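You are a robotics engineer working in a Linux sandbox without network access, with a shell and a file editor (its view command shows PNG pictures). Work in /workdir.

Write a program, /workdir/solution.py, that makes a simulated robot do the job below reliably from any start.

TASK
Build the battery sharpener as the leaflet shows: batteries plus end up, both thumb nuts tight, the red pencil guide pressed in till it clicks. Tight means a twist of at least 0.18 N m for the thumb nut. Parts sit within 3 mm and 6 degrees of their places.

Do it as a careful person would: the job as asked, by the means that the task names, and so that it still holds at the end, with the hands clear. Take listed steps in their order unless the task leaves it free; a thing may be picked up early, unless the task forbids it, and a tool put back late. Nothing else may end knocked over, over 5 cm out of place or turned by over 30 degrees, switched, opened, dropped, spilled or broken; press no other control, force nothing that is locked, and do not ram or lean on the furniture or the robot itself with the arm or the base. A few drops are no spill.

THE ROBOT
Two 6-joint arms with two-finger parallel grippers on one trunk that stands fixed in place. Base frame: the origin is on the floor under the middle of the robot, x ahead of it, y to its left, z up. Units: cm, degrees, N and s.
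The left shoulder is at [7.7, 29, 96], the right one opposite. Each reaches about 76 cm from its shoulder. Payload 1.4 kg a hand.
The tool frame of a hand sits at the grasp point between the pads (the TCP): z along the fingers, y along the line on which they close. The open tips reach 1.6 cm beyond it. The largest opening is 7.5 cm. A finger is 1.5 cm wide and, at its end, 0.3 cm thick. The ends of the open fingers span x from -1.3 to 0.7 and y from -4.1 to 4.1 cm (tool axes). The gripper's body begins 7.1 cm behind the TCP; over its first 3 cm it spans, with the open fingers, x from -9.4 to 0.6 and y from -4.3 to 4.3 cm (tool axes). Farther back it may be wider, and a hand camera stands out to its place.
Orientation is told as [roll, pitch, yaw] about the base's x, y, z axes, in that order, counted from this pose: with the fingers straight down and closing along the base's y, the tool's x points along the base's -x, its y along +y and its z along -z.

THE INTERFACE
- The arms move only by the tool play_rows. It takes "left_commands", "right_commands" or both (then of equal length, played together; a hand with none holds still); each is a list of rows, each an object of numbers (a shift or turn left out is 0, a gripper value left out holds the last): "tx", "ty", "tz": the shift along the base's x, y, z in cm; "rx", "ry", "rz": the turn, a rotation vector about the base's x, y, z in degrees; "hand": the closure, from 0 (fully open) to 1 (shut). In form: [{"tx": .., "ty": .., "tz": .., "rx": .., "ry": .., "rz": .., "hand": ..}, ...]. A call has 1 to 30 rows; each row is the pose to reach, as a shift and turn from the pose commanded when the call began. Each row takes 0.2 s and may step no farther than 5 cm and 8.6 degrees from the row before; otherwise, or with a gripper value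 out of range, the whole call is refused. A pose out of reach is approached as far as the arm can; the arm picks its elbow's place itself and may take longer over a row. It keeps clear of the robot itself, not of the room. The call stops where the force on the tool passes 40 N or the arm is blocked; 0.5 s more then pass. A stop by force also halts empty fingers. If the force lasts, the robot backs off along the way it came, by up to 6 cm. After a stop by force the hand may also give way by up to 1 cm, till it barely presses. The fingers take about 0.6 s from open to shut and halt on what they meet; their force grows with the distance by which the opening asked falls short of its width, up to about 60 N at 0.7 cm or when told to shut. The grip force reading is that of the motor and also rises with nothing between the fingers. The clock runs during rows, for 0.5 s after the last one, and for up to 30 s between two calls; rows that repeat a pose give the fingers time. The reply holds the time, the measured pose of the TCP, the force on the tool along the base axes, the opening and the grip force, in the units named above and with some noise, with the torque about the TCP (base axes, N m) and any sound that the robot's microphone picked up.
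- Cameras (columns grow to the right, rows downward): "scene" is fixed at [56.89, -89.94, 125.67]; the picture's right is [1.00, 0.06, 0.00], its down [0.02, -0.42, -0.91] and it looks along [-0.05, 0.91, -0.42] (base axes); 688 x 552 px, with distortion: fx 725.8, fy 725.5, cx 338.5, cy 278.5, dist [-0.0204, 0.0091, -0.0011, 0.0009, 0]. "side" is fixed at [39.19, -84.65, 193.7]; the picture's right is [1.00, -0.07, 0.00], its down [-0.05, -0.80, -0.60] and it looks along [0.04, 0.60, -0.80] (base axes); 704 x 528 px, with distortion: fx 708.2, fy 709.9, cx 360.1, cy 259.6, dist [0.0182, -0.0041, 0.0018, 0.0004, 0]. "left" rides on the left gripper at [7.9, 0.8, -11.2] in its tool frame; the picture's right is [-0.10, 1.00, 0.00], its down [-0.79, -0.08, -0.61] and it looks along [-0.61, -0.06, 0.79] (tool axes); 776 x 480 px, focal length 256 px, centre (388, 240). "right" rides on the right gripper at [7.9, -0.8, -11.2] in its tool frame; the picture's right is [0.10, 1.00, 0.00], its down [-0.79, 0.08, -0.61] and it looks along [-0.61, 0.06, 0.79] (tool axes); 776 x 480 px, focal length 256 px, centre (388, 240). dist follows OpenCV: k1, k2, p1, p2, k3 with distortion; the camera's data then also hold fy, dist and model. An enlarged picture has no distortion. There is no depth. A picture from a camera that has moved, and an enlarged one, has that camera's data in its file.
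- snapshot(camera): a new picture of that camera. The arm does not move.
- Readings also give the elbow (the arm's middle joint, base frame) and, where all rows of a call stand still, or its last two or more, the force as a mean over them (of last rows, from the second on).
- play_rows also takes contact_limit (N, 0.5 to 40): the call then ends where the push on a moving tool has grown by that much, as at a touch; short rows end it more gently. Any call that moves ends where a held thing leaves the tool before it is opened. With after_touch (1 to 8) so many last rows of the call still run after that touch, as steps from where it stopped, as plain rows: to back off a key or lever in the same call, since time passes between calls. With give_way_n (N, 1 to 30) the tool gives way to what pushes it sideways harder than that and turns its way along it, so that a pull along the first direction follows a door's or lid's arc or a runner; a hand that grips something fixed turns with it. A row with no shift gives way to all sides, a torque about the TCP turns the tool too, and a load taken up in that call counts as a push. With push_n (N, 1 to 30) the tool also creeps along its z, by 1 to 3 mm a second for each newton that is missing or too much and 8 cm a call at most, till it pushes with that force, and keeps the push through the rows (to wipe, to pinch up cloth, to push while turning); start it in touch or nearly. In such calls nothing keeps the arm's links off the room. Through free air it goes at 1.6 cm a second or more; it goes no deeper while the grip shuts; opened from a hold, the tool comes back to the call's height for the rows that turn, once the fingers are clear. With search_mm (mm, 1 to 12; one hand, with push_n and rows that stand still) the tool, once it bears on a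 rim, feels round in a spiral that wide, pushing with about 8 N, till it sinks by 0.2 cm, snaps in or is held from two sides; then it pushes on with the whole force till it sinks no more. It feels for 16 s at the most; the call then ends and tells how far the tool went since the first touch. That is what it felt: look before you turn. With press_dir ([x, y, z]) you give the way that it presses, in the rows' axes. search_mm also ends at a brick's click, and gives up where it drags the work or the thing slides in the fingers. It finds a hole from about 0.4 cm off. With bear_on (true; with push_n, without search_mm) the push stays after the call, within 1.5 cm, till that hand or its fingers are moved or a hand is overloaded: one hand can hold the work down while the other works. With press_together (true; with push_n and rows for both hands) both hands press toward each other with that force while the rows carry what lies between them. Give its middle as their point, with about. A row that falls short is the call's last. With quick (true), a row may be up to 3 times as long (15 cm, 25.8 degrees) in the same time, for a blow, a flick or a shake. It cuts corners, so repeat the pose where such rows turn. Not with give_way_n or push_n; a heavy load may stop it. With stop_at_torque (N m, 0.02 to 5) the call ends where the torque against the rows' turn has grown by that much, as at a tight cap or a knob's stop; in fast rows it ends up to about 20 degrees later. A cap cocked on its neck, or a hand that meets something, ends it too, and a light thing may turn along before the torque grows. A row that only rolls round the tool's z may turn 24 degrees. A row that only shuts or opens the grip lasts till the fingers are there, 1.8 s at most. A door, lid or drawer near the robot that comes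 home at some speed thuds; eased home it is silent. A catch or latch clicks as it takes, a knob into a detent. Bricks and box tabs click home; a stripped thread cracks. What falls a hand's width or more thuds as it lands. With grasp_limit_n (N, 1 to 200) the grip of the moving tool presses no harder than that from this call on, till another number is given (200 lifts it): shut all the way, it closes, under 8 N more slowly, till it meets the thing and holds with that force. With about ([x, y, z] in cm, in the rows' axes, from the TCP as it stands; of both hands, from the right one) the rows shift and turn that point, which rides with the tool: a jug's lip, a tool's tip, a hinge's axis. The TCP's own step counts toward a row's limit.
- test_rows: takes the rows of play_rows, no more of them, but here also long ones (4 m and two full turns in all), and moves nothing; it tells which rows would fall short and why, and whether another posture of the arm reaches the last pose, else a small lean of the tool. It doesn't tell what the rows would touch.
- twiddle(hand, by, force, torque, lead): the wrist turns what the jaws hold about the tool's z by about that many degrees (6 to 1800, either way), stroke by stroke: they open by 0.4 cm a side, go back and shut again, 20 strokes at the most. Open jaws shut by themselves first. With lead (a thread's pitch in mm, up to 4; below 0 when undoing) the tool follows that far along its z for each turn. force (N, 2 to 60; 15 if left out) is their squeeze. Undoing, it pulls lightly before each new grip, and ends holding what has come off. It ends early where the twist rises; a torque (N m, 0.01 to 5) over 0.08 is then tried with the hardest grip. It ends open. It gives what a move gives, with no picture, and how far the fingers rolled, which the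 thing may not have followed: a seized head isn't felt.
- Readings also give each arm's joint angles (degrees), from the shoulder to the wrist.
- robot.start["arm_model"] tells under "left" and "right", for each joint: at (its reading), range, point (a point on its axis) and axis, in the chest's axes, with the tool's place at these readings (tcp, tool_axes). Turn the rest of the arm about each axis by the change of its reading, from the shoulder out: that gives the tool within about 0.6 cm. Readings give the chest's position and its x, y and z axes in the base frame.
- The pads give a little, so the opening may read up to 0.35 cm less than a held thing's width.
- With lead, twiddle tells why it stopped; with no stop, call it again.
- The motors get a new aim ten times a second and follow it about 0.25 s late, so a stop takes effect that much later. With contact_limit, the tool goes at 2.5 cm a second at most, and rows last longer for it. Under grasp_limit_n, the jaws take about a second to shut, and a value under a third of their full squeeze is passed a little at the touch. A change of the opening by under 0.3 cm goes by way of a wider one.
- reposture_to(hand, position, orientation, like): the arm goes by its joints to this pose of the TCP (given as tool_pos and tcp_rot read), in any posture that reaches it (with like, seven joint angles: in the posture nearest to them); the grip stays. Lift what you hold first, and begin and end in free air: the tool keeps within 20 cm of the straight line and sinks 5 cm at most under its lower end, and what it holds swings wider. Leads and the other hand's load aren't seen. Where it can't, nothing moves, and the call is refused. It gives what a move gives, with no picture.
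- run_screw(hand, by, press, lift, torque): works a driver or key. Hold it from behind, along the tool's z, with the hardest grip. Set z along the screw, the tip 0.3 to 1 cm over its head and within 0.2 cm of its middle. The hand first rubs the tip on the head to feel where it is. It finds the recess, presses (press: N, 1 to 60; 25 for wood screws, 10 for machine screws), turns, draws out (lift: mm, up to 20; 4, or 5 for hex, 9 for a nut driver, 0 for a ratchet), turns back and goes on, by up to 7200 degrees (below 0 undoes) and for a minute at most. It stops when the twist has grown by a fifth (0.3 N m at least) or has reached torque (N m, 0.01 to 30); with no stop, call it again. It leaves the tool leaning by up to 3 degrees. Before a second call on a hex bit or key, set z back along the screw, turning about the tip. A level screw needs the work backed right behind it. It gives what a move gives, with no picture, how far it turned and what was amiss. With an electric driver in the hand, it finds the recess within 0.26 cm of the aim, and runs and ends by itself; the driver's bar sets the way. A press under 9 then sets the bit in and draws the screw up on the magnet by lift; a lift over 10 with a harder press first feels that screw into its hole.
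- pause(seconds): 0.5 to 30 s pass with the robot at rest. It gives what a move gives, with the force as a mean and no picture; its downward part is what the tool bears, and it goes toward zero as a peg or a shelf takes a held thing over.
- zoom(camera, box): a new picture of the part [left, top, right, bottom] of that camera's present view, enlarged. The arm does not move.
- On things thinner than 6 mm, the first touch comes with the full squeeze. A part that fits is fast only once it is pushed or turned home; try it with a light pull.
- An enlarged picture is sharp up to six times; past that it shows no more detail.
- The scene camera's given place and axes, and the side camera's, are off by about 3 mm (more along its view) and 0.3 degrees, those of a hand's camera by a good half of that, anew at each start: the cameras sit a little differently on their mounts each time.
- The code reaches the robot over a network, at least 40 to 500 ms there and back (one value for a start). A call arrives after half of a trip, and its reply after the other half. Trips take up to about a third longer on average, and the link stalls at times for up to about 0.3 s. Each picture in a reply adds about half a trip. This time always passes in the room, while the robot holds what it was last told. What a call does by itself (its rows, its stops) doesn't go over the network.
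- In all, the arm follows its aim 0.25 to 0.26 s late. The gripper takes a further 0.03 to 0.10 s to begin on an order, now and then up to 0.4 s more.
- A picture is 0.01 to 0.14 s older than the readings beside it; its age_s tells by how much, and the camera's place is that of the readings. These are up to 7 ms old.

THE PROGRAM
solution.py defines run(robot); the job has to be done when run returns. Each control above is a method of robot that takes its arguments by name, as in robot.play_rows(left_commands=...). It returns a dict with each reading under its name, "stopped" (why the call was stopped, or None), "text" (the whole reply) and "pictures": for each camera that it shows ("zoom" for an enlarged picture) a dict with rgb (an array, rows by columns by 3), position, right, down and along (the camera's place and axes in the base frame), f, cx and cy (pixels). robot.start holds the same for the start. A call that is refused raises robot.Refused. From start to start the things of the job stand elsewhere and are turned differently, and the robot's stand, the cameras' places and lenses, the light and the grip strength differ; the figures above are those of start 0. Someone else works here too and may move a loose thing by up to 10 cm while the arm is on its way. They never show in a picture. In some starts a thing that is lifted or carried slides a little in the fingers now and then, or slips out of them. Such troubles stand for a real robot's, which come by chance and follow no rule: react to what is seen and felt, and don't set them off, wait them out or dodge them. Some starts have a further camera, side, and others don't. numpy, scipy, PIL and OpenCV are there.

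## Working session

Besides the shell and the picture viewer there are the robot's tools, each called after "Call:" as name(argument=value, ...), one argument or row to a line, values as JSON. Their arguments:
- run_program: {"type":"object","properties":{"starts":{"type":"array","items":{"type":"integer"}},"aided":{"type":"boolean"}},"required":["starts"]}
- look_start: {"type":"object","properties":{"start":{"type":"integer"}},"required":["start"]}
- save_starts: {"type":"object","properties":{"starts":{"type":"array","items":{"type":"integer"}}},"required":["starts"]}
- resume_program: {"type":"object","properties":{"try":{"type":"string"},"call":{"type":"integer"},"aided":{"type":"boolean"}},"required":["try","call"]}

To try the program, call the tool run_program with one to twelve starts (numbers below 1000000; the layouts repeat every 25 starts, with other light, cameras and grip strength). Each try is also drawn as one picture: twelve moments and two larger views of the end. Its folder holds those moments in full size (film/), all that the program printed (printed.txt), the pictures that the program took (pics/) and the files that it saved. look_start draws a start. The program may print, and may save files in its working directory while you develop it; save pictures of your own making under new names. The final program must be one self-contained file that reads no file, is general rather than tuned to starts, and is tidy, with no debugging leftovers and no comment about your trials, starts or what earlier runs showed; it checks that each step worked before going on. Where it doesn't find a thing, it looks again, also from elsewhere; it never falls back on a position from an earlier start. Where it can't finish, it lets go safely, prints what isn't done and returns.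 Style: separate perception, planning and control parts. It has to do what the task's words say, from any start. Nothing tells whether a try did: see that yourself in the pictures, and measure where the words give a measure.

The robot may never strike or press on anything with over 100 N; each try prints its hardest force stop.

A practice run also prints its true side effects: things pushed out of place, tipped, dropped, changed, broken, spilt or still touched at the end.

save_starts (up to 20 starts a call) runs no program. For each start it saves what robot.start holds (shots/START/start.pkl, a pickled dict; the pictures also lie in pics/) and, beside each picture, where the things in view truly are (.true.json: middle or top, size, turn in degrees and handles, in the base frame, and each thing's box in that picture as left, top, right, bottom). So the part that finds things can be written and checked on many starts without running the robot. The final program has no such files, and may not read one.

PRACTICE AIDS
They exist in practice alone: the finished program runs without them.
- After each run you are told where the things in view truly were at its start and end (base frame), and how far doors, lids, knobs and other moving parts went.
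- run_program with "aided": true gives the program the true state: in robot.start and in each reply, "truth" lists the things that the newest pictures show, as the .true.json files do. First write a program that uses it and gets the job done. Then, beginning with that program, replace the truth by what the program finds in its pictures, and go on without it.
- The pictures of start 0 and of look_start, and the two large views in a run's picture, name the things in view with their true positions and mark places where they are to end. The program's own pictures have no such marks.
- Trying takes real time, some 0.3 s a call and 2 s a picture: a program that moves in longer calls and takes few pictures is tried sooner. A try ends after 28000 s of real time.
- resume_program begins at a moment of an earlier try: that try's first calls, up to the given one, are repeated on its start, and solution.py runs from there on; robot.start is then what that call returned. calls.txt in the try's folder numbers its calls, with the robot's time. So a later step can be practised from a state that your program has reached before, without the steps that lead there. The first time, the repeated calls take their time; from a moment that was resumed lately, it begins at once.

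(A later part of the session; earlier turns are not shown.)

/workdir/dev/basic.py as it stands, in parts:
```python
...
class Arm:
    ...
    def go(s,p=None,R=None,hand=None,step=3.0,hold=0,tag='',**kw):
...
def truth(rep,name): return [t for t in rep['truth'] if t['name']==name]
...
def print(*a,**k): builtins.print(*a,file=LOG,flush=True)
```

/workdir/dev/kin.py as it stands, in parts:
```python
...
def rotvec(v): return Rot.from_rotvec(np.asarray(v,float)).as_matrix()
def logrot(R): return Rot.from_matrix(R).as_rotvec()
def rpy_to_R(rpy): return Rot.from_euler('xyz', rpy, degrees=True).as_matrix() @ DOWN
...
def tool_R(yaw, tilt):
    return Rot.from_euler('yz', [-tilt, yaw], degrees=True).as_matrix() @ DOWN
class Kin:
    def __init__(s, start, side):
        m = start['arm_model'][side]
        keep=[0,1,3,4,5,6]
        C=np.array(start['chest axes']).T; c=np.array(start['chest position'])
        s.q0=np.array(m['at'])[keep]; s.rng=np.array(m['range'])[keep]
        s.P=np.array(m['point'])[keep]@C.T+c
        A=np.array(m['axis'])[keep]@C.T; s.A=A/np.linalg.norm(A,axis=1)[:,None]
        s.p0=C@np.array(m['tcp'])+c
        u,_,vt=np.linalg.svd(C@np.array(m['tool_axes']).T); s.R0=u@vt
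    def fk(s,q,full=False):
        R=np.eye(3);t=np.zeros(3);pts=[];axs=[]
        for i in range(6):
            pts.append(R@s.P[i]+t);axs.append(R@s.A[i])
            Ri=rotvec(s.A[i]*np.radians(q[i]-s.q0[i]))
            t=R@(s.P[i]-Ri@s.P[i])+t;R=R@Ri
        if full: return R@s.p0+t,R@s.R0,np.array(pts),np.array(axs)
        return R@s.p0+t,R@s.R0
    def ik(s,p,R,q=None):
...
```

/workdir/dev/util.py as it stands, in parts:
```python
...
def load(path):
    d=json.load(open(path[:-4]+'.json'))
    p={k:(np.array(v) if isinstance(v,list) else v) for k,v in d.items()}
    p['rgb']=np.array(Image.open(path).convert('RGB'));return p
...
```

```bash
cd /workdir/dev; cat >> basic.py <<'EOF'
def longgo(A,p,R,**kw):
    p=np.array(p,float);p0=A.cp.copy();R0=A.cR.copy();rv=logrot(R@R0.T)
    n=int(np.ceil(max(np.linalg.norm(p-p0)/60,np.linalg.norm(rv)/2.5,1e-6)))
    for i in range(1,n+1): r=A.go(p0+(p-p0)*i/n,rotvec(rv*i/n)@R0,**kw)
    return r
EOF
cd /workdir; cat > solution.py <<'EOF'
import sys,os,time;sys.path.insert(0,'/workdir/dev')
from basic import *
def run(robot):
    t0=time.time()
    s=robot.start
    arms={'left':Arm(robot,'left'),'right':Arm(robot,'right')}
    b=np.array(truth(s,'sharpener base')[0]['centre'])
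    data=[]
    rng=np.random.default_rng(0)
    for side,sg in (('left',1),('right',-1)):
        O=arms['right' if sg>0 else 'left']
        longgo(O,[28,-sg*45,100],tool_R(0,0))
        A=arms[side];S=np.array([6,30*sg])
        az0=np.degrees(np.arctan2(*(b[:2]-S)[::-1]))
        n=0
        while n<16:
            az=az0+sg*rng.uniform(-5,55);r=rng.uniform(25,62);z=rng.uniform(89,102);tilt=rng.uniform(-10,45);yaw=az+rng.uniform(-80,80)
            p=np.r_[S+r*np.array([np.cos(np.radians(az)),np.sin(np.radians(az))]),z];R=tool_R(yaw,tilt)
            q,ok=A.kin.ik(p,R)
            if not ok or q[2]<15 or abs(q[3])>84: continue
            c=p+R@np.array([7.9,0,-11.2]);d=R.T@(np.r_[b[:2],76]-c)
            x=d[1];y=d@[-.79,0,-.61];zz=d@[-.61,0,.79]
            u,v=388+256*x/zz,240+256*y/zz
            if zz<0 or not(60<u<716 and 40<v<(170 if 200<u<580 else 300)): continue
            longgo(A,p,R,hold=1)
            rep=robot.snapshot(camera=side);n+=1
            data.append(dict(side=side,rep=A.rep,pic=rep['pictures'][side]))
        longgo(A,[28,sg*45,100],tool_R(0,0))
    pickle.dump(dict(start=s,data=data),open('data.pkl','wb'))
    print(t0,time.time()-t0)
EOF
```

```text
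(no output)
```

Call:
run_program(
  starts=[9,3,0],
  aided=true,
)

```text
start 9: the program ran to its end; ended at 95 s after 68 calls; force stops 0; side effects: none; picture: runs/005_start9/film.png
truly, at the start (base frame, cm): sharpener base middle [56.8, 1.9, 80.0], turned -90.0 degrees; drive gear middle [39.5, 11.0, 75.7], turned -117.0 degrees; idler gear middle [43.7, 21.4, 74.8], turned -128.0 degrees; spacer middle [48.6, 10.6, 75.0], turned -106.0 degrees; spacer middle [62.8, 20.5, 75.0], turned -57.0 degrees; spacer middle [67.4, 21.1, 75.0], turned -70.0 degrees; gear deck middle [64.0, 32.1, 74.9], turned -78.0 degrees; motor middle [51.6, 43.2, 77.8], turned -99.0 degrees; cutter head middle [50.9, -11.0, 77.0], turned -101.0 degrees; shavings cup middle [44.5, -20.5, 76.7], turned -119.0 degrees; ring gear middle [46.4, -28.9, 74.7], turned -88.0 degrees; battery middle [57.7, -12.6, 76.5], turned -64.0 degrees; battery middle [52.8, -22.7, 76.5], turned -87.0 degrees; sharpener hood middle [65.0, -25.9, 79.4], turned -89.0 degrees; thumb nut middle [53.4, -30.2, 74.7], turned -115.0 degrees; thumb nut middle [53.2, -38.4, 74.7], turned -91.0 degrees
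truly, at the end (base frame, cm): sharpener base middle [56.8, 1.9, 80.0], turned -90.0 degrees; drive gear middle [39.5, 11.0, 75.7], turned -117.0 degrees; idler gear middle [43.7, 21.4, 74.8], turned -128.0 degrees; spacer middle [48.6, 10.6, 75.0], turned -106.0 degrees; spacer middle [62.8, 20.5, 75.0], turned -57.0 degrees; spacer middle [67.4, 21.1, 75.0], turned -70.0 degrees; gear deck middle [64.0, 32.1, 74.9], turned -78.0 degrees; motor middle [51.6, 43.2, 77.8], turned -99.0 degrees; cutter head middle [50.9, -11.0, 77.0], turned -101.0 degrees; shavings cup middle [44.5, -20.5, 76.7], turned -119.0 degrees; ring gear middle [46.4, -28.9, 74.7], turned -88.0 degrees; battery middle [57.7, -12.6, 76.5], turned -64.0 degrees; battery middle [52.8, -22.7, 76.5], turned -87.0 degrees; sharpener hood middle [65.0, -25.9, 79.4], turned -89.0 degrees; thumb nut middle [53.4, -30.2, 74.7], turned -115.0 degrees; thumb nut middle [53.2, -38.4, 74.7], turned -91.0 degrees

start 3: the program ran to its end; ended at 100 s after 68 calls; force stops 0; side effects: none; picture: runs/005_start3/film.png
truly, at the start (base frame, cm): sharpener base middle [51.5, -9.6, 80.0], turned -76.0 degrees; drive gear middle [39.7, 5.0, 75.7], turned -84.0 degrees; idler gear middle [29.5, 6.3, 74.8], turned -66.0 degrees; spacer middle [46.0, 6.5, 75.0], turned -82.0 degrees; spacer middle [48.5, 18.3, 75.0], turned -74.0 degrees; spacer middle [35.0, 23.2, 75.0], turned -91.0 degrees; gear deck middle [61.3, 19.5, 74.9], turned -73.0 degrees; motor middle [48.3, 31.7, 77.8], turned -106.0 degrees; cutter head middle [30.4, -19.5, 77.0], turned -62.0 degrees; shavings cup middle [32.7, -34.0, 76.7], turned -69.0 degrees; ring gear middle [33.6, -45.9, 74.7], turned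 -79.0 degrees; battery middle [57.2, -24.4, 76.5], turned -121.0 degrees; battery middle [45.0, -23.7, 76.5], turned -123.0 degrees; sharpener hood middle [57.3, -38.8, 79.4], turned -74.0 degrees; thumb nut middle [44.4, -34.9, 74.7], turned -78.0 degrees; thumb nut middle [44.4, -45.3, 74.7], turned -71.0 degrees
truly, at the end (base frame, cm): sharpener base middle [51.5, -9.6, 80.0], turned -76.0 degrees; drive gear middle [39.7, 5.0, 75.7], turned -84.0 degrees; idler gear middle [29.5, 6.3, 74.8], turned -66.0 degrees; spacer middle [46.0, 6.5, 75.0], turned -82.0 degrees; spacer middle [48.5, 18.3, 75.0], turned -74.0 degrees; spacer middle [35.0, 23.2, 75.0], turned -91.0 degrees; gear deck middle [61.3, 19.5, 74.9], turned -73.0 degrees; motor middle [48.3, 31.7, 77.8], turned -106.0 degrees; cutter head middle [30.4, -19.5, 77.0], turned -62.0 degrees; shavings cup middle [32.7, -34.0, 76.7], turned -69.0 degrees; ring gear middle [33.6, -45.9, 74.7], turned -79.0 degrees; battery middle [57.2, -24.4, 76.5], turned -121.0 degrees; battery middle [45.0, -23.7, 76.5], turned -123.0 degrees; sharpener hood middle [57.3, -38.8, 79.4], turned -74.0 degrees; thumb nut middle [44.4, -34.9, 74.7], turned -78.0 degrees; thumb nut middle [44.4, -45.3, 74.7], turned -71.0 degrees

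start 0: the program ran to its end; ended at 100 s after 68 calls; force stops 0; side effects: none; picture: runs/005_start0/film.png
truly, at the start (base frame, cm): sharpener base middle [44.9, 5.2, 80.0], turned -24.0 degrees; drive gear middle [24.8, 8.6, 75.7], turned -75.0 degrees; idler gear middle [23.8, 30.6, 74.8], turned -38.0 degrees; spacer middle [31.1, 3.1, 75.0], turned -38.0 degrees; spacer middle [27.8, 16.7, 75.0], turned -27.0 degrees; spacer middle [18.9, 13.0, 75.0], turned -48.0 degrees; gear deck middle [37.0, 26.9, 74.9], turned -28.0 degrees; motor middle [23.6, 39.0, 77.8], turned -38.0 degrees; cutter head middle [41.3, -13.9, 77.0], turned -19.0 degrees; shavings cup middle [51.4, -13.5, 76.7], turned -34.0 degrees; ring gear middle [61.2, -24.9, 74.7], turned -29.0 degrees; battery middle [59.3, 7.2, 76.5], turned -16.0 degrees; battery middle [64.2, 1.7, 76.5], turned -25.0 degrees; sharpener hood middle [75.8, -6.5, 79.4], turned -39.0 degrees; thumb nut middle [63.5, -17.2, 74.7], turned -19.0 degrees; thumb nut middle [70.2, -18.5, 74.7], turned -36.0 degrees
truly, at the end (base frame, cm): sharpener base middle [44.9, 5.2, 80.0], turned -24.0 degrees; drive gear middle [24.8, 8.6, 75.7], turned -75.0 degrees; idler gear middle [23.8, 30.6, 74.8], turned -38.0 degrees; spacer middle [31.1, 3.1, 75.0], turned -38.0 degrees; spacer middle [27.8, 16.7, 75.0], turned -27.0 degrees; spacer middle [18.9, 13.0, 75.0], turned -48.0 degrees; gear deck middle [37.0, 26.9, 74.9], turned -28.0 degrees; motor middle [23.6, 39.0, 77.8], turned -38.0 degrees; cutter head middle [41.3, -13.9, 77.0], turned -19.0 degrees; shavings cup middle [51.4, -13.5, 76.7], turned -34.0 degrees; ring gear middle [61.2, -24.9, 74.7], turned -29.0 degrees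; battery middle [59.3, 7.2, 76.5], turned -16.0 degrees; battery middle [64.2, 1.7, 76.5], turned -25.0 degrees; sharpener hood middle [75.8, -6.5, 79.4], turned -39.0 degrees; thumb nut middle [63.5, -17.2, 74.7], turned -19.0 degrees; thumb nut middle [70.2, -18.5, 74.7], turned -36.0 degrees
```

```bash
cd /workdir/runs; tail -qn1 00[567]*/log.txt; grep -c stopped 00[567]*/log.txt; df -h /workdir | tail -1
```

```text
1797874615.6654446 93.56283974647522
1797874622.3534763 92.12020468711853
1797874626.30109 91.51506853103638
005_start0/log.txt:0
005_start3/log.txt:0
005_start9/log.txt:0
/dev/vda        252G  1.7G   80G   2% /
```

```bash
cd /workdir/dev; cat > vis.py <<'EOF'
import numpy as np, cv2
from collections import namedtuple
from kin import rotvec, logrot
cv2.setNumThreads(1)
class Pose:
    def __init__(s,p=(0,0,0),R=None):
        s.p=np.array(p,float); s.R=np.eye(3) if R is None else np.array(R,float)
    def __matmul__(s,o): return Pose(s.p+s.R@o.p,s.R@o.R)
    def inv(s): return Pose(-s.R.T@s.p,s.R.T)
    def __call__(s,P): return np.asarray(P)@s.R.T+s.p
    def yaw(s): return np.degrees(np.arctan2(s.R[1,0],s.R[0,0]))
def flat(x,y,z,yaw=0): return Pose((x,y,z),rotvec([0,0,np.radians(yaw)]))
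Tube=namedtuple('Tube','r_in r_out z0 z1 paint x y edges',defaults=(0,0,'tbis'))
Box=namedtuple('Box','hx hy z0 z1 paint x y edges',defaults=(0,0,'tbs'))
Mark=namedtuple('Mark','r z x y',defaults=(0,0))
SH={
'base':[Box(9.5,5,0.3,1.5,'blue'),Box(9.3,4.8,0,0.3,'black',edges=''),
  Tube(0,.3,1.5,4.2,'steel',-8.4,0,'bs'),Tube(0,.3,1.5,3.2,'steel',-4.6,0,'bs'),Tube(0,.3,1.5,3.1,'steel',-.7,0,'bs'),
  Tube(0,.3,1.5,11.6,'steel',2.2,3.6,'bs'),Tube(0,.3,1.5,11.6,'steel',2.2,-3.6,'bs'),
  Tube(1.4,1.66,1.5,3.5,'black',6.4,2.15),Tube(1.4,1.66,1.5,3.5,'black',6.4,-2.15)],
'drive':[Tube(0,2.6,0,.6,'cream',edges='t'),Tube(0,.8,.6,2.7,'cream'),Tube(0,.5,2.7,3.4,'cream')],
'idler':[Tube(0,1.45,0,.6,'orange',edges='t'),Tube(.33,.65,.6,1.7,'orange')],
'spacer':[Tube(.35,.7,0,2,'black')],
'deck':[Box(6.4,4.4,0,.3,'grey'),Tube(1.45,1.75,.3,1.9,'grey',3.9,0),Mark(.37,.3,-5.7),Mark(.9,.3,-1.9),Mark(.37,.3,4.9,3.6),Mark(.37,.3,4.9,-3.6)],
'motor':[Tube(0,.5,0,2.2,'brass',edges=''),Tube(0,1.4,2.2,5.7,'steel'),Tube(0,1.4,5.7,6.3,'black'),Tube(0,.4,6.3,6.4,'brass',edges='t')],
'cutter':[Tube(0,1.28,0,1,'steel'),Tube(0,.9,1,4.4,'black',edges=''),Tube(0,1.28,4.4,5.2,'steel'),Tube(.55,.8,5.2,6,'steel')],
'cup':[Tube(2.5,2.8,0,5.4,'smoke')],
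'ring':[Tube(1.5,2.45,0,.6,'black',edges='b'),Tube(1.5,2.8,.6,1.4,'black',edges='tbs')],
'battery':[Tube(0,1.31,0,3.35,'green'),Tube(0,1.31,3.35,4.8,'white'),Tube(0,.35,4.8,5,'steel',edges='t')],
'hood':[Box(9.5,5,0,9.1,'blue'),Box(9.5,5,9.1,9.4,'white'),Tube(1.05,1.85,9.4,10.9,'blue',-4.6),Mark(.4,9.4,2.2,3.6),Mark(.4,9.4,2.2,-3.6)],
'nut':[Tube(0,1.0,0,.3,'black',edges=''),Tube(.33,1.3,.3,1.5,'brass')],
'guide':[Tube(0,1.0,0,1,'red'),Tube(.8,1.4,1,1.9,'red')],
}
class Body:
    def __init__(s,kind,pose,shape=None): s.kind=kind;s.pose=pose;s.shape=shape or SH[kind]
class View:
    def __init__(s,pic,pose=None):
        s.f,s.c=pic['f'],np.array([pic['cx'],pic['cy']])
        rgb=pic['rgb']
        if pic.get('dist') is not None:
            K=np.array([[s.f,0,s.c[0]],[0,pic['fy'],s.c[1]],[0,0,1]]);K2=K.copy();K2[1,1]=s.f
            rgb=cv2.undistort(rgb,K,np.array(pic['dist'],float),None,K2)
        s.rgb=rgb
        u,_,vt=np.linalg.svd(np.array([pic['right'],pic['down'],pic['along']]).T)
        s.pose=Pose(pic['position'],u@vt) if pose is None else pose
        s._g={}
    def project(s,P):
        Q=(np.atleast_2d(P)-s.pose.p)@s.pose.R
        return s.f*Q[:,:2]/np.maximum(Q[:,2:],1e-3)+s.c-0.5,Q[:,2]
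    def grad(s,sigma):
        if sigma not in s._g:
            t=np.log(cv2.GaussianBlur(s.rgb.astype(np.float32),(0,0),sigma)+25)
            m=t.mean(2,keepdims=True); t=m+1.5*(t-m)
            k=np.array([[-.5,0,.5]],np.float32)*np.hypot(sigma,0.8)*2.5
            s._g[sigma]=cv2.filter2D(t,-1,k),cv2.filter2D(t,-1,k.T)
        return s._g[sigma]
def circle(x,y,r,z,step):
    n=int(np.clip(2*np.pi*r/step,10,72));a=(np.arange(n)+.5)*2*np.pi/n;c,s=np.cos(a),np.sin(a)
    return np.c_[x+r*c,y+r*s,np.full(n,z)],np.c_[-s,c,0*c]
def segment(a,b,step):
    a,b=np.array(a,float),np.array(b,float);l=np.linalg.norm(b-a);n=int(np.clip(l/step,2,40))
    return a+(b-a)*((np.arange(n)+.7)/(n+.4))[:,None],np.tile((b-a)/l,(n,1))
def outline(body,eye,step):
    e=body.pose.inv()(eye);out=[];tags=[]
    def add(tag,pt): out.append(pt);tags.extend([tag]*len(pt[0]))
    for i,s in enumerate(body.shape):
        if isinstance(s,Mark): add((i,'m'),circle(s.x,s.y,s.r,s.z,step))
        elif isinstance(s,Tube):
            if 't' in s.edges: add((i,'t'),circle(s.x,s.y,s.r_out,s.z1,step))
            if 'b' in s.edges: add((i,'b'),circle(s.x,s.y,s.r_out,s.z0,step))
            if 'i' in s.edges and s.r_in: add((i,'i'),circle(s.x,s.y,s.r_in,s.z1,step))
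            d=np.hypot(e[0]-s.x,e[1]-s.y)
            if 's' in s.edges and d>s.r_out:
                for sg in (-1,1):
                    a=np.arctan2(e[1]-s.y,e[0]-s.x)+sg*np.arccos(s.r_out/d);x,y=s.x+s.r_out*np.cos(a),s.y+s.r_out*np.sin(a)
                    add((i,'s'),segment((x,y,s.z0),(x,y,s.z1),step))
        else:
            C=[(s.x+a*s.hx,s.y+b*s.hy) for a,b in((1,1),(-1,1),(-1,-1),(1,-1))]
            for k in range(4):
                if 't' in s.edges: add((i,'t'),segment((*C[k-1],s.z1),(*C[k],s.z1),step))
                if 'b' in s.edges: add((i,'b'),segment((*C[k-1],s.z0),(*C[k],s.z0),step))
                if 's' in s.edges: add((i,'s'),segment((*C[k],s.z0),(*C[k],s.z1),step))
    return body.pose(np.vstack([o[0] for o in out])),np.vstack([o[1] for o in out])@body.pose.R.T,tags
def slab(o,d,lo,hi):
    d=np.where(np.abs(d)<1e-9,1e-9,d);a,b=(lo-o)/d,(hi-o)/d
    return np.minimum(a,b),np.maximum(a,b)
def disc(o,d,r):
    a=(d*d).sum(1)+1e-12;b=d@o;q=b*b-a*(o@o-r*r);rt=np.sqrt(np.maximum(q,0))
    return np.where(q>0,(-b-rt)/a,np.inf),np.where(q>0,(-b+rt)/a,-np.inf)
def first_hit(s,o,d,shrink):
    t0,t1=slab(o[2],d[:,2],s.z0+shrink,s.z1-shrink);c=o[:2]-(s.x,s.y)
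    if isinstance(s,Box):
        for k,h in enumerate((s.hx-shrink,s.hy-shrink)):
            a,b=slab(c[k],d[:,k],-h,h);t0,t1=np.maximum(t0,a),np.minimum(t1,b)
    else:
        a,b=disc(c,d[:,:2],s.r_out-shrink);t0,t1=np.maximum(t0,a),np.minimum(t1,b)
        if s.r_in:
            a,b=disc(c,d[:,:2],s.r_in+shrink);t0=np.where((t0>=a)&(t0<=b),b,t0)
    return np.where((t0<t1)&(t0>0),t0,np.inf)
def hidden(P,eye,bodies,shrink=0.01):
    h=np.zeros(len(P),bool)
    for b in bodies:
        o=b.pose.inv()(eye);d=(P-eye)@b.pose.R
        for s in b.shape:
            if not isinstance(s,Mark): h|=first_hit(s,o,d,shrink)<1
    return h
def sample(img,xy):
    return cv2.remap(img,xy[...,0].astype(np.float32),xy[...,1].astype(np.float32),cv2.INTER_LINEAR,borderMode=cv2.BORDER_REPLICATE)
def edge_scan(view,bodies,others,pivot,reach,mask=None,px=5):
    """edge points, jacobian (px per twist) and the edge strength along each normal"""
    eye=view.pose.p;PP=[];TT=[];tags=[]
    for j,b in enumerate(bodies):
        P,T,tg=outline(b,eye,px*np.linalg.norm(b.pose.p-eye)/view.f);PP.append(P);TT.append(T);tags+=[(j,)+t for t in tg]
    P,T=np.vstack(PP),np.vstack(TT)
    uv,z=view.project(P);H,W=view.rgb.shape[:2]
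    ok=(z>2)&(uv>3).all(1)&(uv<(W-4,H-4)).all(1)&~hidden(P,eye,list(bodies)+list(others))
    if mask is not None: ok&=~mask(view,P,uv)
    P,T,uv,z=P[ok],T[ok],uv[ok],z[ok];tags=[t for t,o in zip(tags,ok) if o]
    if len(P)<3: return None
    t=view.project(P+.01*T)[0]-uv;t/=np.linalg.norm(t,axis=1)[:,None]+1e-12;n=np.c_[-t[:,1],t[:,0]]
    g=np.c_[n*view.f,-(n*(uv-view.c)).sum(1)]/z[:,None]@view.pose.R.T
    J=np.c_[g,np.cross(P-pivot,g)]
    gx,gy=view.grad(1.0 if reach<12 else 2.0)
    xy=uv[:,None]+n[:,None]*np.arange(-reach,reach+1)[None,:,None]
    a,b=sample(gx,xy),sample(gy,xy)
    gn=np.linalg.norm(a*n[:,0,None,None]+b*n[:,1,None,None],axis=2);gt=np.linalg.norm(a*t[:,0,None,None]+b*t[:,1,None,None],axis=2)
    return dict(P=P,uv=uv,n=n,J=J,G=gn,Gt=gt,tags=tags,z=z)
def peaks(sc):
    G=sc['G'];a,b,c=G[:,:-2],G[:,1:-1],G[:,2:]
    good=(b>a)&(b>=c)&(sc['Gt'][:,1:-1]<.6*b)
    off=np.arange(b.shape[1])-(b.shape[1]-1)/2+np.clip(.5*(a-c)/np.minimum(a-2*b+c,-1e-6),-.5,.5)
    return off,np.where(good,b**2/(b**2+.15**2),0)
def refine(views,bodies,others,sigma,reaches=(10,5,3),mask=None,pivot=None):
    """rigid move of the bodies that lays their outlines on the edges"""
    pivot=bodies[0].pose.p if pivot is None else pivot
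    prior=np.diag(1/np.array(sigma,float)**2);x=np.zeros(6)
    for reach in reaches:
        M=twist(x,pivot);moved=[Body(b.kind,M@b.pose,b.shape) for b in bodies]
        scs=[edge_scan(v,moved,others,pivot+x[:3],reach+2,mask) for v in views];scs=[s for s in scs if s]
        if not scs: return None
        J=np.vstack([s['J'] for s in scs]);pk=[peaks(s) for s in scs];off=np.vstack([p[0] for p in pk]);st=np.vstack([p[1] for p in pk])
        d=np.zeros(6)
        for sg in np.geomspace(reach*.6,max(.7,reach*.2),8):
            r=off-(J@d)[:,None];w=st*np.exp(-.5*(r/sg)**2);w=w*w;tot=w.sum(1)
            tgt=(w*off).sum(1)/(tot+1e-12);wt=tot/(tot+.1)/(4*sg*sg)
            Hs=J.T@(J*wt[:,None]);d=np.linalg.solve(Hs+prior,J.T@(wt*tgt)-prior@x)
        x=x+d
    res=tgt-J@d
    return dict(M=twist(x,pivot),x=x,H=Hs,score=np.mean(tot/(tot+.1)),n=len(J),res=res,w=tot/(tot+.1),scs=scs,J=J)
def twist(x,pivot):
    R=rotvec(x[3:]);return Pose(pivot+x[:3]-R@pivot,R)
def shift_search(view,bodies,others,reach,mask=None):
    """sideways turn of the view that best lays the outlines on edges"""
    sc=edge_scan(view,bodies,others,view.pose.p,reach*2,mask)
    if sc is None: return None
    S=np.maximum(sc['G']-sc['Gt'],0);S=S/(S+.2)
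    a=np.arange(-reach,reach+1,1.5);du,dv=[g.ravel() for g in np.meshgrid(a,a)]
    X=(np.outer(-dv,view.pose.R[:,0])+np.outer(du,view.pose.R[:,1]))/view.f
    k=np.clip(np.rint(X@sc['J'][:,3:].T).astype(int)+2*reach,0,4*reach)
    tot=S[np.arange(len(S)),k].mean(1);i=tot.argmax()
    return twist(np.r_[0,0,0,X[i]],view.pose.p),tot[i]
def overlay(view,bodies,others=(),mask=None,scale=1,img=None,col=(255,255,0)):
    im=cv2.resize(view.rgb,None,fx=scale,fy=scale,interpolation=cv2.INTER_CUBIC) if img is None else img
    sc=edge_scan(view,bodies,others,view.pose.p,1,mask,px=4)
    if sc:
        for u,v in ((sc['uv']+.5)*scale-.5): im[int(round(v)),int(round(u))]=col
    return im
EOF
cat > /tmp/t.py <<'EOF'
import sys;sys.path.insert(0,'/workdir/dev')
from vis import *
from kin import *
import pickle
from PIL import Image
np.set_printoptions(precision=2,suppress=True,linewidth=200)
NAMES={'sharpener base':'base','drive gear':'drive','idler gear':'idler','spacer':'spacer','gear deck':'deck','motor':'motor','cutter head':'cutter','shavings cup':'cup','ring gear':'ring','battery':'battery','sharpener hood':'hood','thumb nut':'nut'}
def tbodies(tr): return [Body(NAMES[t['name']],flat(*t['centre'][:2],t['foot_top_z'][0],t['yaw'])) for t in tr if t['name'] in NAMES]
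def gmask(view,P,uv):
    u,v=uv.T
    return (v>195+np.maximum(np.minimum(abs(u-315),abs(u-460))-10,0)*0.9)&(u>180)&(u<600)
out={}
for st in (9,3,0):
    D=pickle.load(open('/workdir/runs/005_start%d/data.pkl'%st,'rb'))
    B=tbodies(D['start']['truth']);ims=[];out[st]=[]
    for d in D['data']:
        v=View(d['pic']);nom=v.pose
        M,s=shift_search(v,B,[],30,gmask);v.pose=M.inv()@v.pose
        r=refine([v],B,[],[2,2,2,.1,.1,.1],(16,10,6,3,3),gmask,pivot=v.pose.p);v.pose=r['M'].inv()@v.pose
        side=d['side'];tool=Pose(d['rep'][side+'_tool_pos'],rpy_to_R(d['rep'][side+'_tcp_rot']))
        tt=v.pose@nom.inv()@tool
        q=np.array(d['rep'][side+'_joint angles'])[[0,1,3,4,5,6]]
        print(st,side[0],'%.2f %.2f'%(s,r['score']),q.round(),'dp',tt.p-tool.p,'dR',np.degrees(logrot(tt.R@tool.R.T)),'tool',np.degrees(logrot(tool.R.T@tt.R)))
        out[st].append(dict(side=side,q=q,tool=tool,true=tt,score=r['score'],H=r['H'],cam=v.pose,nom=nom))
        ims.append(overlay(v,B,[],gmask))
    Image.fromarray(np.vstack([np.hstack(ims[i:i+2]) for i in (0,16)])).save('/tmp/a%d.png'%st)
pickle.dump(out,open('/tmp/cal.pkl','wb'))
EOF
time python3 /tmp/t.py > /tmp/o.txt; sed 's/  */ /g' /tmp/o.txt | awk 'NR<=32 || NR%4==0'
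```

```text
9 l 0.37 0.46 [ 10. 10. 95. 38. 72. -21.] dp [-0.07 -0.27 1.13] dR [ 1.4 -2.17 0.28] tool [-2.02 -0.86 1.4 ]
9 l 0.34 0.53 [-13. 15. 95. 37. 82. -13.] dp [-0.1 -0.01 0.62] dR [ 1.99 -1.95 0.16] tool [-1.82 -1.87 1. ]
9 l 0.28 0.49 [ -4. -7. 113. 43. 62. -39.] dp [ 0.06 -0.02 0.66] dR [ 1.6 -2.3 -0.07] tool [-2.03 -0.62 1.83]
9 l 0.44 0.53 [-11. 12. 93. 83. 85. 32.] dp [ 0.11 0.16 -0.3 ] dR [ 1.6 -2.59 -0.98] tool [ 0.49 -2.97 1.07]
9 l 0.35 0.49 [ 16. -8. 113. 37. 91. 2.] dp [ 0.4 -0.06 0.9 ] dR [ 0.66 -1.95 -0.49] tool [-0.55 -1.74 1.07]
9 l 0.35 0.53 [24. 18. 78. 64. 95. 12.] dp [ 0.29 -0.2 0.38] dR [ 0.2 -2.35 -0.71] tool [-0.37 -2.26 0.9 ]
9 l 0.37 0.51 [ 7. -34. 134. 39. 104. 16.] dp [ 0. -0.14 0.77] dR [ 0.97 -2.38 -0.06] tool [-0.2 -2.54 0.28]
9 l 0.45 0.56 [ 17. 22. 97. 50. 62. -70.] dp [-0.1 -0.52 0.21] dR [ 1.04 -3.51 0.01] tool [-3.06 0.98 1.75]
9 l 0.37 0.50 [11. 1. 98. 47. 89. -2.] dp [ 0.35 -0.13 0.69] dR [ 0.77 -1.96 -0.68] tool [-0.64 -1.73 1.22]
9 l 0.43 0.53 [34. 47. 37. 71. 98. 17.] dp [ 0.02 -0.4 0.43] dR [ 0.07 -2.22 -0.74] tool [-0.28 -2.12 0.96]
9 l 0.41 0.53 [ 28. 15. 90. 72. 102. 77.] dp [ 0.04 -0.19 0.13] dR [-0.09 -2.47 -1.01] tool [ 2.1 -1.55 0.6 ]
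9 l 0.43 0.53 [ 10. 12. 108. 32. 103. 23.] dp [ 0.21 -0.24 0.45] dR [ 1.23 -2.32 -0.1 ] tool [-0.4 -2.58 0.35]
9 l 0.46 0.53 [ 0. 24. 72. 84. 90. 11.] dp [ 0.25 0.13 -0.01] dR [ 0.78 -2.12 -1.13] tool [-0.4 -2.22 1.12]
9 l 0.49 0.57 [ 0. 42. 59. 77. 91. 29.] dp [ 0.28 -0.11 -0.14] dR [ 1.34 -1.89 -0.82] tool [-0.24 -2.29 0.84]
9 l 0.36 0.54 [ -7. -4. 102. 55. 92. 5.] dp [0.01 0.05 0.39] dR [ 1.49 -2.21 -0.35] tool [-0.69 -2.49 0.74]
9 l 0.40 0.51 [ 15. 8. 100. 49. 98. 18.] dp [ 0.25 -0.23 0.44] dR [ 0.57 -2.25 -0.65] tool [-0.11 -2.29 0.76]
9 r 0.31 0.53 [ -5. 7. 92. 78. 51. -86.] dp [-0.01 -0.25 0.12] dR [ 2.7 3.27 -2.21] tool [-1.4 -2.2 4.01]
9 r 0.35 0.58 [ 25. 13. 88. 70. 71. -66.] dp [-0.29 -0.96 -0.13] dR [ 0.22 3.39 -2.05] tool [-2.4 -0.35 3.14]
9 r 0.38 0.56 [ 40. 37. 72. 66. 124. 82.] dp [-0.19 -1.1 -0.43] dR [ 0.15 2.66 -2.11] tool [2.62 2.02 0.78]
9 r 0.41 0.62 [13. 36. 70. 66. 97. 43.] dp [-0.19 -0.57 0.06] dR [ 1.69 3.38 -2.13] tool [0.6 3.76 2.08]
9 r 0.25 0.55 [-19. 34. 53. 81. 80. -40.] dp [-0.27 -0.01 -0. ] dR [ 3.71 1.78 -2.18] tool [-3.38 0.25 3.19]
9 r 0.29 0.63 [ 35. 50. 34. 73. 77. -29.] dp [-0.17 -0.93 -0.55] dR [-0.66 3.59 -1.38] tool [-2.12 2.03 2.57]
9 r 0.35 0.58 [ 22. 33. 77. 40. 63. -38.] dp [-0.29 -0.97 -0.45] dR [ 0.48 4.1 -1.24] tool [-2.24 1.13 3.5 ]
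9 r 0.35 0.62 [ 34. 46. 53. 66. 73. -47.] dp [-0.12 -1.1 -0.33] dR [-0.53 3.59 -1.77] tool [-2.58 0.98 2.95]
9 r 0.44 0.61 [ 18. 12. 90. 69. 103. 55.] dp [-0.33 -0.36 0.02] dR [ 1.56 3.31 -1.8 ] tool [1.31 3.56 1.51]
9 r 0.30 0.62 [-13. -5. 108. 65. 90. 0.] dp [-0.4 0.24 -0.11] dR [ 3.34 1.61 -2.13] tool [-2.37 2.35 2.68]
9 r 0.33 0.62 [29. 52. 41. 80. 99. 51.] dp [-0.22 -0.8 -0.11] dR [ 0.27 3.27 -2.25] tool [1.42 3.12 2.01]
9 r 0.41 0.60 [ 28. -13. 112. 50. 117. 36.] dp [-0.36 -0.47 -0.61] dR [ 1.24 3.05 -0.74] tool [0.18 3.28 0.79]
9 r 0.30 0.58 [ 18. 26. 84. 40. 82. -14.] dp [-0.29 -0.66 -0.49] dR [ 1.32 3.63 -1.02] tool [-2.17 2.28 2.46]
9 r 0.38 0.62 [12. 2. 96. 80. 92. 32.] dp [-0.43 -0.15 0.03] dR [ 1.46 2.56 -2.28] tool [-0.35 2.9 2.31]
9 r 0.29 0.58 [-24. 15. 106. 38. 75. -35.] dp [-0.07 0.19 -0.23] dR [ 4.48 1.78 -1.61] tool [-3.59 0.73 3.53]
9 r 0.28 0.56 [-18. 35. 74. 50. 71. -41.] dp [-0.22 -0.14 -0.16] dR [ 4.01 2.25 -1.79] tool [-3.23 0.2 3.72]
3 l 0.41 0.56 [ 1. 12. 93. 83. 85. 32.] dp [ 0.09 -0.28 0.24] dR [ 0.02 -0.72 -1.2 ] tool [ 0.16 -0.62 1.24]
3 l 0.46 0.58 [ 19. -34. 134. 39. 104. 16.] dp [-0.34 -0.17 0.22] dR [ 0.98 -0.15 -0.94] tool [-0.06 -0.19 1.35]
3 l 0.50 0.55 [ 40. 15. 90. 72. 102. 77.] dp [-0.16 -0.03 -0.17] dR [ 0.04 -0.2 -1.3 ] tool [ 0.36 -0.18 1.26]
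3 l 0.47 0.60 [ 5. -3. 101. 56. 93. 5.] dp [-0.16 -0.11 0.3 ] dR [ 0.55 -0. -1.16] tool [ 0.03 -0.01 1.29]
3 r 0.21 0.50 [-13. 7. 91. 79. 51. -86.] dp [-0.32 -0.04 -0.02] dR [ 2.11 8.23 -2.38] tool [-5.08 0.27 7.22]
3 r 0.24 0.11 [-12. 44. 61. 57. 76. -37.] dp [ 0.22 0.61 -0.41] dR [4.12 7.91 4.49] tool [-8.41 5.19 -1.46]
3 r 0.28 0.53 [ 7. 31. 78. 65. 91. 12.] dp [-0.45 0.04 0.27] dR [-0.1 5.94 -3.14] tool [1. 5.89 3.07]
3 r 0.29 0.52 [21. 52. 42. 78. 98. 50.] dp [-1.04 -0.87 -1.23] dR [-2.16 7.88 -3.24] tool [6.42 5.63 2.09]
0 l 0.28 0.49 [ 15. 24. 66. 73. 77. -38.] dp [-0.61 0.43 -0.58] dR [-2.99 5.89 3.69] tool [ 4.8 0.9 -5.79]
0 l 0.32 0.51 [28. 18. 77. 64. 95. 12.] dp [-0.26 0.63 -0.95] dR [-2.19 5.58 3.01] tool [ 2.22 4.82 -4.1 ]
0 l 0.27 0.48 [14. 1. 98. 48. 88. -2.] dp [-0.38 0.42 -0.68] dR [-3.65 5.61 1.86] tool [ 3.29 4.27 -4.37]
0 l 0.25 0.57 [ 4. 24. 72. 84. 90. 11.] dp [ 0.13 -0.07 -0.28] dR [-3.65 4.24 4.67] tool [ 3.18 4.61 -4.65]
0 r 0.37 0.56 [ 6. 29. 78. 50. 84. -14.] dp [-0.31 0.11 0.53] dR [ 0.79 -0.77 -2.86] tool [ 0.74 -1.01 2.8 ]
0 r 0.36 0.50 [ 50. 37. 72. 67. 124. 82.] dp [-0.26 0.71 -0.02] dR [ 2.1 -2.66 -2.57] tool [-1.22 -1.05 3.94]
0 r 0.39 0.55 [ 40. 13. 85. 74. 77. -59.] dp [-0.91 -0.05 -0.33] dR [ 0.65 -1.81 -3.47] tool [ 2.72 -0.32 2.88]
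0 r 0.36 0.56 [39. 52. 41. 80. 99. 50.] dp [-0.38 0.87 -0.11] dR [ 0.53 -1.92 -3.36] tool [-0.26 -1.76 3.48]
real	0m52.681s
user	0m34.375s
sys	0m18.479s
```

View /tmp/a9.png

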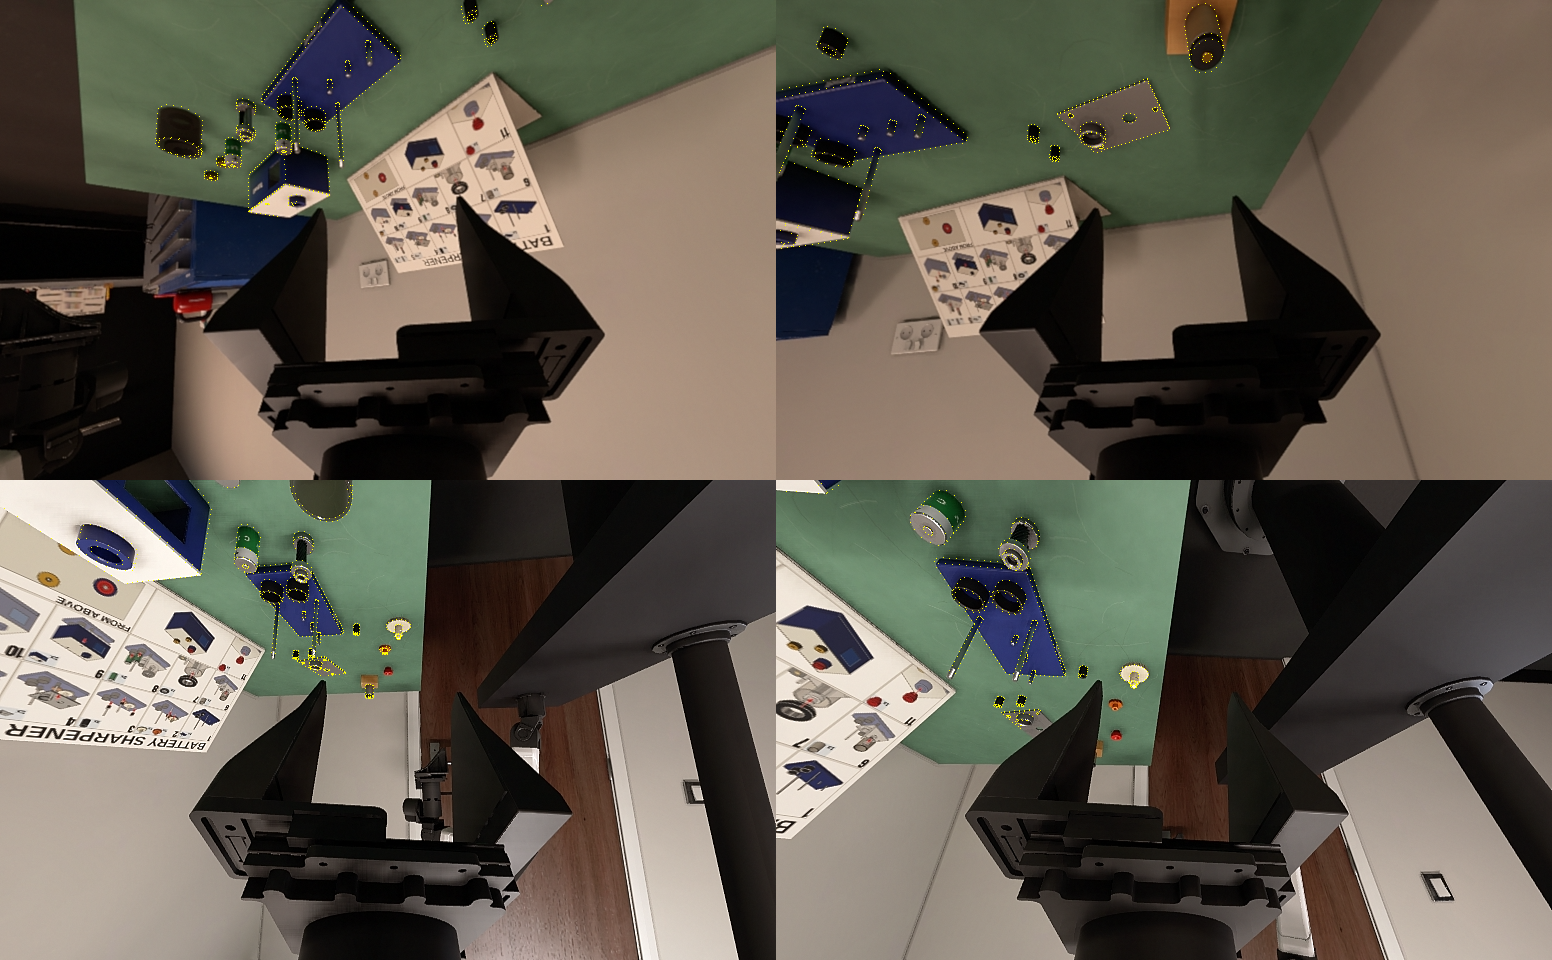

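```bash
cd /workdir/dev; cat > /tmp/t2.py <<'EOF'
import sys;sys.path.insert(0,'/workdir/dev')
from vis import *
from kin import *
import pickle
np.set_printoptions(precision=2,suppress=True,linewidth=200)
out=pickle.load(open('/tmp/cal.pkl','rb'))
def design(k,q,tool,mode):
    p,R,pts,axs=k.fk(q,True)
    Jq=np.vstack([np.cross(axs,p-pts).T,axs.T])*np.pi/180
    cols=[Jq];sg=[2]*6
    if 't' in mode: cols.append(np.vstack([R,np.zeros((3,3))]));sg+=[1]*3
    if 'r' in mode: cols.append(np.vstack([np.zeros((3,3)),R])*np.pi/180);sg+=[4]*3
    if 'g' in mode:
        com=[(pts[1]+pts[2])/2,(pts[2]+pts[3])/2,pts[4],pts[5]+R[:,2]*4];m=[1.2,1.0,.5,.7];first=[1,2,3,4]
        tau=[sum(mm*np.cross(c-pts[j],[0,0,-.1])@axs[j] for mm,c,f in zip(m,com,first) if f>=j) for j in (1,2,3,4)]
        cols.append(Jq[:,1:5]*tau);sg+=[.5]*4
    if 's' in mode: cols.append(Jq*np.radians(q-[0,25,85,50,90,0]));sg+=[1]*6
    if 'b' in mode:
        cols.append(np.vstack([np.eye(3),np.zeros((3,3))]));sg+=[.5]*3
        cols.append(np.vstack([np.cross(np.eye(3),p-pts[0]).T,np.eye(3)])*np.pi/180);sg+=[.5]*3
    return np.hstack(cols),np.array(sg,float)
for mode in ('','t','tr','trg','trs','trb','trgb','trgsb'):
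  print('mode',mode)
  for st in out:
    s=pickle.load(open('/workdir/shots/%d/start.pkl'%st,'rb'))
    for side in ('left','right'):
        k=Kin(s,side);D=[d for d in out[st] if d['side']==side and d['score']>.4]
        W=np.r_[[1/.1]*3,[1/np.radians(.2)]*3]
        A=np.vstack([design(k,d['q'],d['tool'],mode)[0]*W[:,None] for d in D]);sg=design(k,D[0]['q'],0,mode)[1]
        y=np.concatenate([np.r_[d['true'].p-d['tool'].p,logrot(d['true'].R@d['tool'].R.T)]*W for d in D])
        w=np.ones(len(y))
        for it in range(5):
            x=np.linalg.solve(A.T@(A*w[:,None])+np.diag(1/sg**2),A.T@(w*y));r=(y-A@x);w=1/(1+(r/3)**2)
        r=r.reshape(-1,6)*[.1,.1,.1,.2,.2,.2]
        print('  ',st,side[0],len(D),1.48*np.median(abs(r),0),x if mode in('tr','trg','trs') else '')
EOF
python3 /tmp/t2.py | sed 's/  */ /g'
```

```text
mode 
 9 l 16 [0.22 0.09 0.27 0.23 0.28 0.33] 
 9 r 16 [0.17 0.18 0.19 0.72 0.34 0.14] 
 3 l 16 [0.17 0.2 0.16 0.18 0.26 0.08] 
 3 r 12 [0.36 0.58 0.55 0.39 0.58 0.23] 
 0 l 11 [0.31 0.4 0.15 0.27 0.5 0.19] 
 0 r 16 [0.28 0.44 0.58 0.46 0.62 0.21] 
mode t
 9 l 16 [0.24 0.09 0.26 0.23 0.28 0.33] 
 9 r 16 [0.15 0.18 0.21 0.71 0.3 0.14] 
 3 l 16 [0.05 0.07 0.13 0.2 0.2 0.08] 
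 3 r 12 [0.35 0.48 0.55 0.47 0.61 0.22] 
 0 l 11 [0.45 0.25 0.17 0.25 0.43 0.24] 
 0 r 16 [0.18 0.19 0.58 0.5 0.59 0.22] 
mode tr
 9 l 16 [0.23 0.09 0.23 0.2 0.27 0.31] [ 0.8 -1.67 1.56 -2.27 1.31 -0.06 -0.02 0.05 0. -0.09 0.31 0.17]
 9 r 16 [0.14 0.19 0.19 0.61 0.33 0.19] [-1.41 1.17 -0.72 2.17 -2.05 0.22 -0.2 0.01 -0.24 -0.12 0.1 0.85]
 3 l 16 [0.05 0.07 0.14 0.21 0.21 0.08] [-0.07 0.13 -0.09 -0.14 0.1 -0.25 0.11 -0.11 -0.29 0.02 0.07 1.13]
 3 r 12 [0.3 0.42 0.51 0.5 0.42 0.24] [-0.82 4.72 -6.79 8.19 0.14 0.6 0.12 0.37 0.29 -0.5 0.14 1.93]
 0 l 11 [0.38 0.22 0.18 0.26 0.34 0.18] [-2.57 1.87 -0.94 3.38 -3.76 0.51 -0.73 -0.3 0.04 0.52 -0.05 -1.67]
 0 r 16 [0.19 0.19 0.57 0.33 0.61 0.22] [ 0.49 -1.41 1.19 -1.36 0.74 0.8 0.43 0.31 -0.02 0.23 -0.13 2.83]
mode trg
 9 l 16 [0.19 0.1 0.1 0.2 0.31 0.3 ] [ 0.75 -2.63 3.85 -2.34 1.26 -0.06 -0.01 0.03 0.18 -0.09 0.19 0.22 0.13 -0.54 0.97 0.55]
 9 r 16 [0.11 0.19 0.2 0.63 0.26 0.19] [-1.39 1.53 -1.55 2.19 -2.09 0.21 -0.18 -0.03 -0.18 -0.09 0.02 0.88 -0.04 0.12 0.33 0.09]
 3 l 16 [0.04 0.07 0.12 0.17 0.2 0.06] [-0.1 -0.43 0.67 -0.23 -0.03 -0.26 0.1 -0.09 -0.13 -0.11 0.04 1.16 0.06 -0.18 0.55 0.33]
 3 r 12 [0.24 0.43 0.47 0.4 0.48 0.24] [-0.81 5.5 -4.94 8.02 0.04 0.58 0.12 0.33 0.36 -0.37 0.04 1.93 -0.1 -0.47 1.32 0.13]
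 0 l 11 [0.3 0.24 0.17 0.28 0.24 0.16] [-2.58 2.11 -2.16 3.4 -3.94 0.49 -0.72 -0.24 0.16 0.32 -0.14 -1.67 -0.02 0.17 0.65 0.2 ]
 0 r 16 [0.15 0.29 0.37 0.12 0.27 0.23] [ 0.6 -3.09 1.04 -1.41 0.8 0.82 0.37 0.25 0.05 0.18 -0.21 2.95 0.2 0.01 0.67 0.45]
mode trs
 9 l 16 [0.16 0.09 0.16 0.19 0.33 0.21] [ 0.57 -1.87 1.24 -1.31 1.17 -0.07 -0.05 -0.02 0.35 -0.14 0.14 0.3 0.49 0.66 -0.54 -1.07 -0.58 -0.07]
 9 r 16 [0.1 0.13 0.19 0.63 0.21 0.3 ] [-1.28 1.25 -0.97 2.35 -2.07 0.22 -0.12 -0.04 -0.2 -0.1 0.1 0.9 -0.34 -0.33 -0.13 -0.39 0.05 -0.15]
 3 l 16 [0.05 0.07 0.11 0.19 0.2 0.06] [-0.13 -0.05 -0.19 0.29 -0.07 -0.26 0.08 -0.1 -0.1 -0.11 -0.02 1.18 0.01 0.27 -0.17 -0.52 -0.41 -0.02]
 3 r 12 [0.29 0.21 0.6 0.38 0.46 0.57] [-0.39 4.62 -5.77 7.41 0.03 0.64 -0. 0.39 -0.26 -0.33 0.11 2.09 -1.36 -1.52 -0.95 -1.08 -0.07 -0.19]
 0 l 11 [0.3 0.25 0.15 0.28 0.16 0.22] [-2.32 2.04 -1.07 3.43 -3.94 0.51 -0.64 -0.24 -0.12 0.34 -0.14 -1.75 -0.85 -0.77 -0.62 -0.81 -0.53 -0.27]
 0 r 16 [0.12 0.18 0.26 0.11 0.32 0.37] [ 0.16 -1.68 0.53 0.04 0.79 0.8 0.32 0.36 0.41 0.1 -0.36 2.77 0.8 1.43 -0.03 -1.06 -0.64 0.15]
mode trb
 9 l 16 [0.11 0.17 0.09 0.21 0.32 0.29] 
 9 r 16 [0.07 0.08 0.1 0.15 0.15 0.16] 
 3 l 16 [0.06 0.07 0.05 0.2 0.22 0.16] 
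 3 r 12 [0.04 0.08 0.1 0.24 0.47 0.13] 
 0 l 11 [0.15 0.15 0.1 0.12 0.32 0.17] 
 0 r 16 [0.11 0.07 0.13 0.11 0.54 0.12] 
mode trgb
 9 l 16 [0.1 0.14 0.05 0.2 0.29 0.26] 
 9 r 16 [0.08 0.09 0.09 0.13 0.15 0.18] 
 3 l 16 [0.07 0.07 0.09 0.14 0.22 0.11] 
 3 r 12 [0.1 0.12 0.06 0.22 0.3 0.12] 
 0 l 11 [0.18 0.15 0.11 0.11 0.3 0.16] 
 0 r 16 [0.08 0.09 0.16 0.13 0.53 0.14] 
mode trgsb
 9 l 16 [0.1 0.13 0.09 0.18 0.29 0.25] 
 9 r 16 [0.07 0.09 0.09 0.13 0.19 0.07] 
 3 l 16 [0.07 0.07 0.09 0.11 0.18 0.06] 
 3 r 12 [0.12 0.13 0.06 0.21 0.27 0.18] 
 0 l 11 [0.16 0.13 0.18 0.14 0.21 0.18] 
 0 r 16 [0.06 0.11 0.15 0.15 0.57 0.17] 
```

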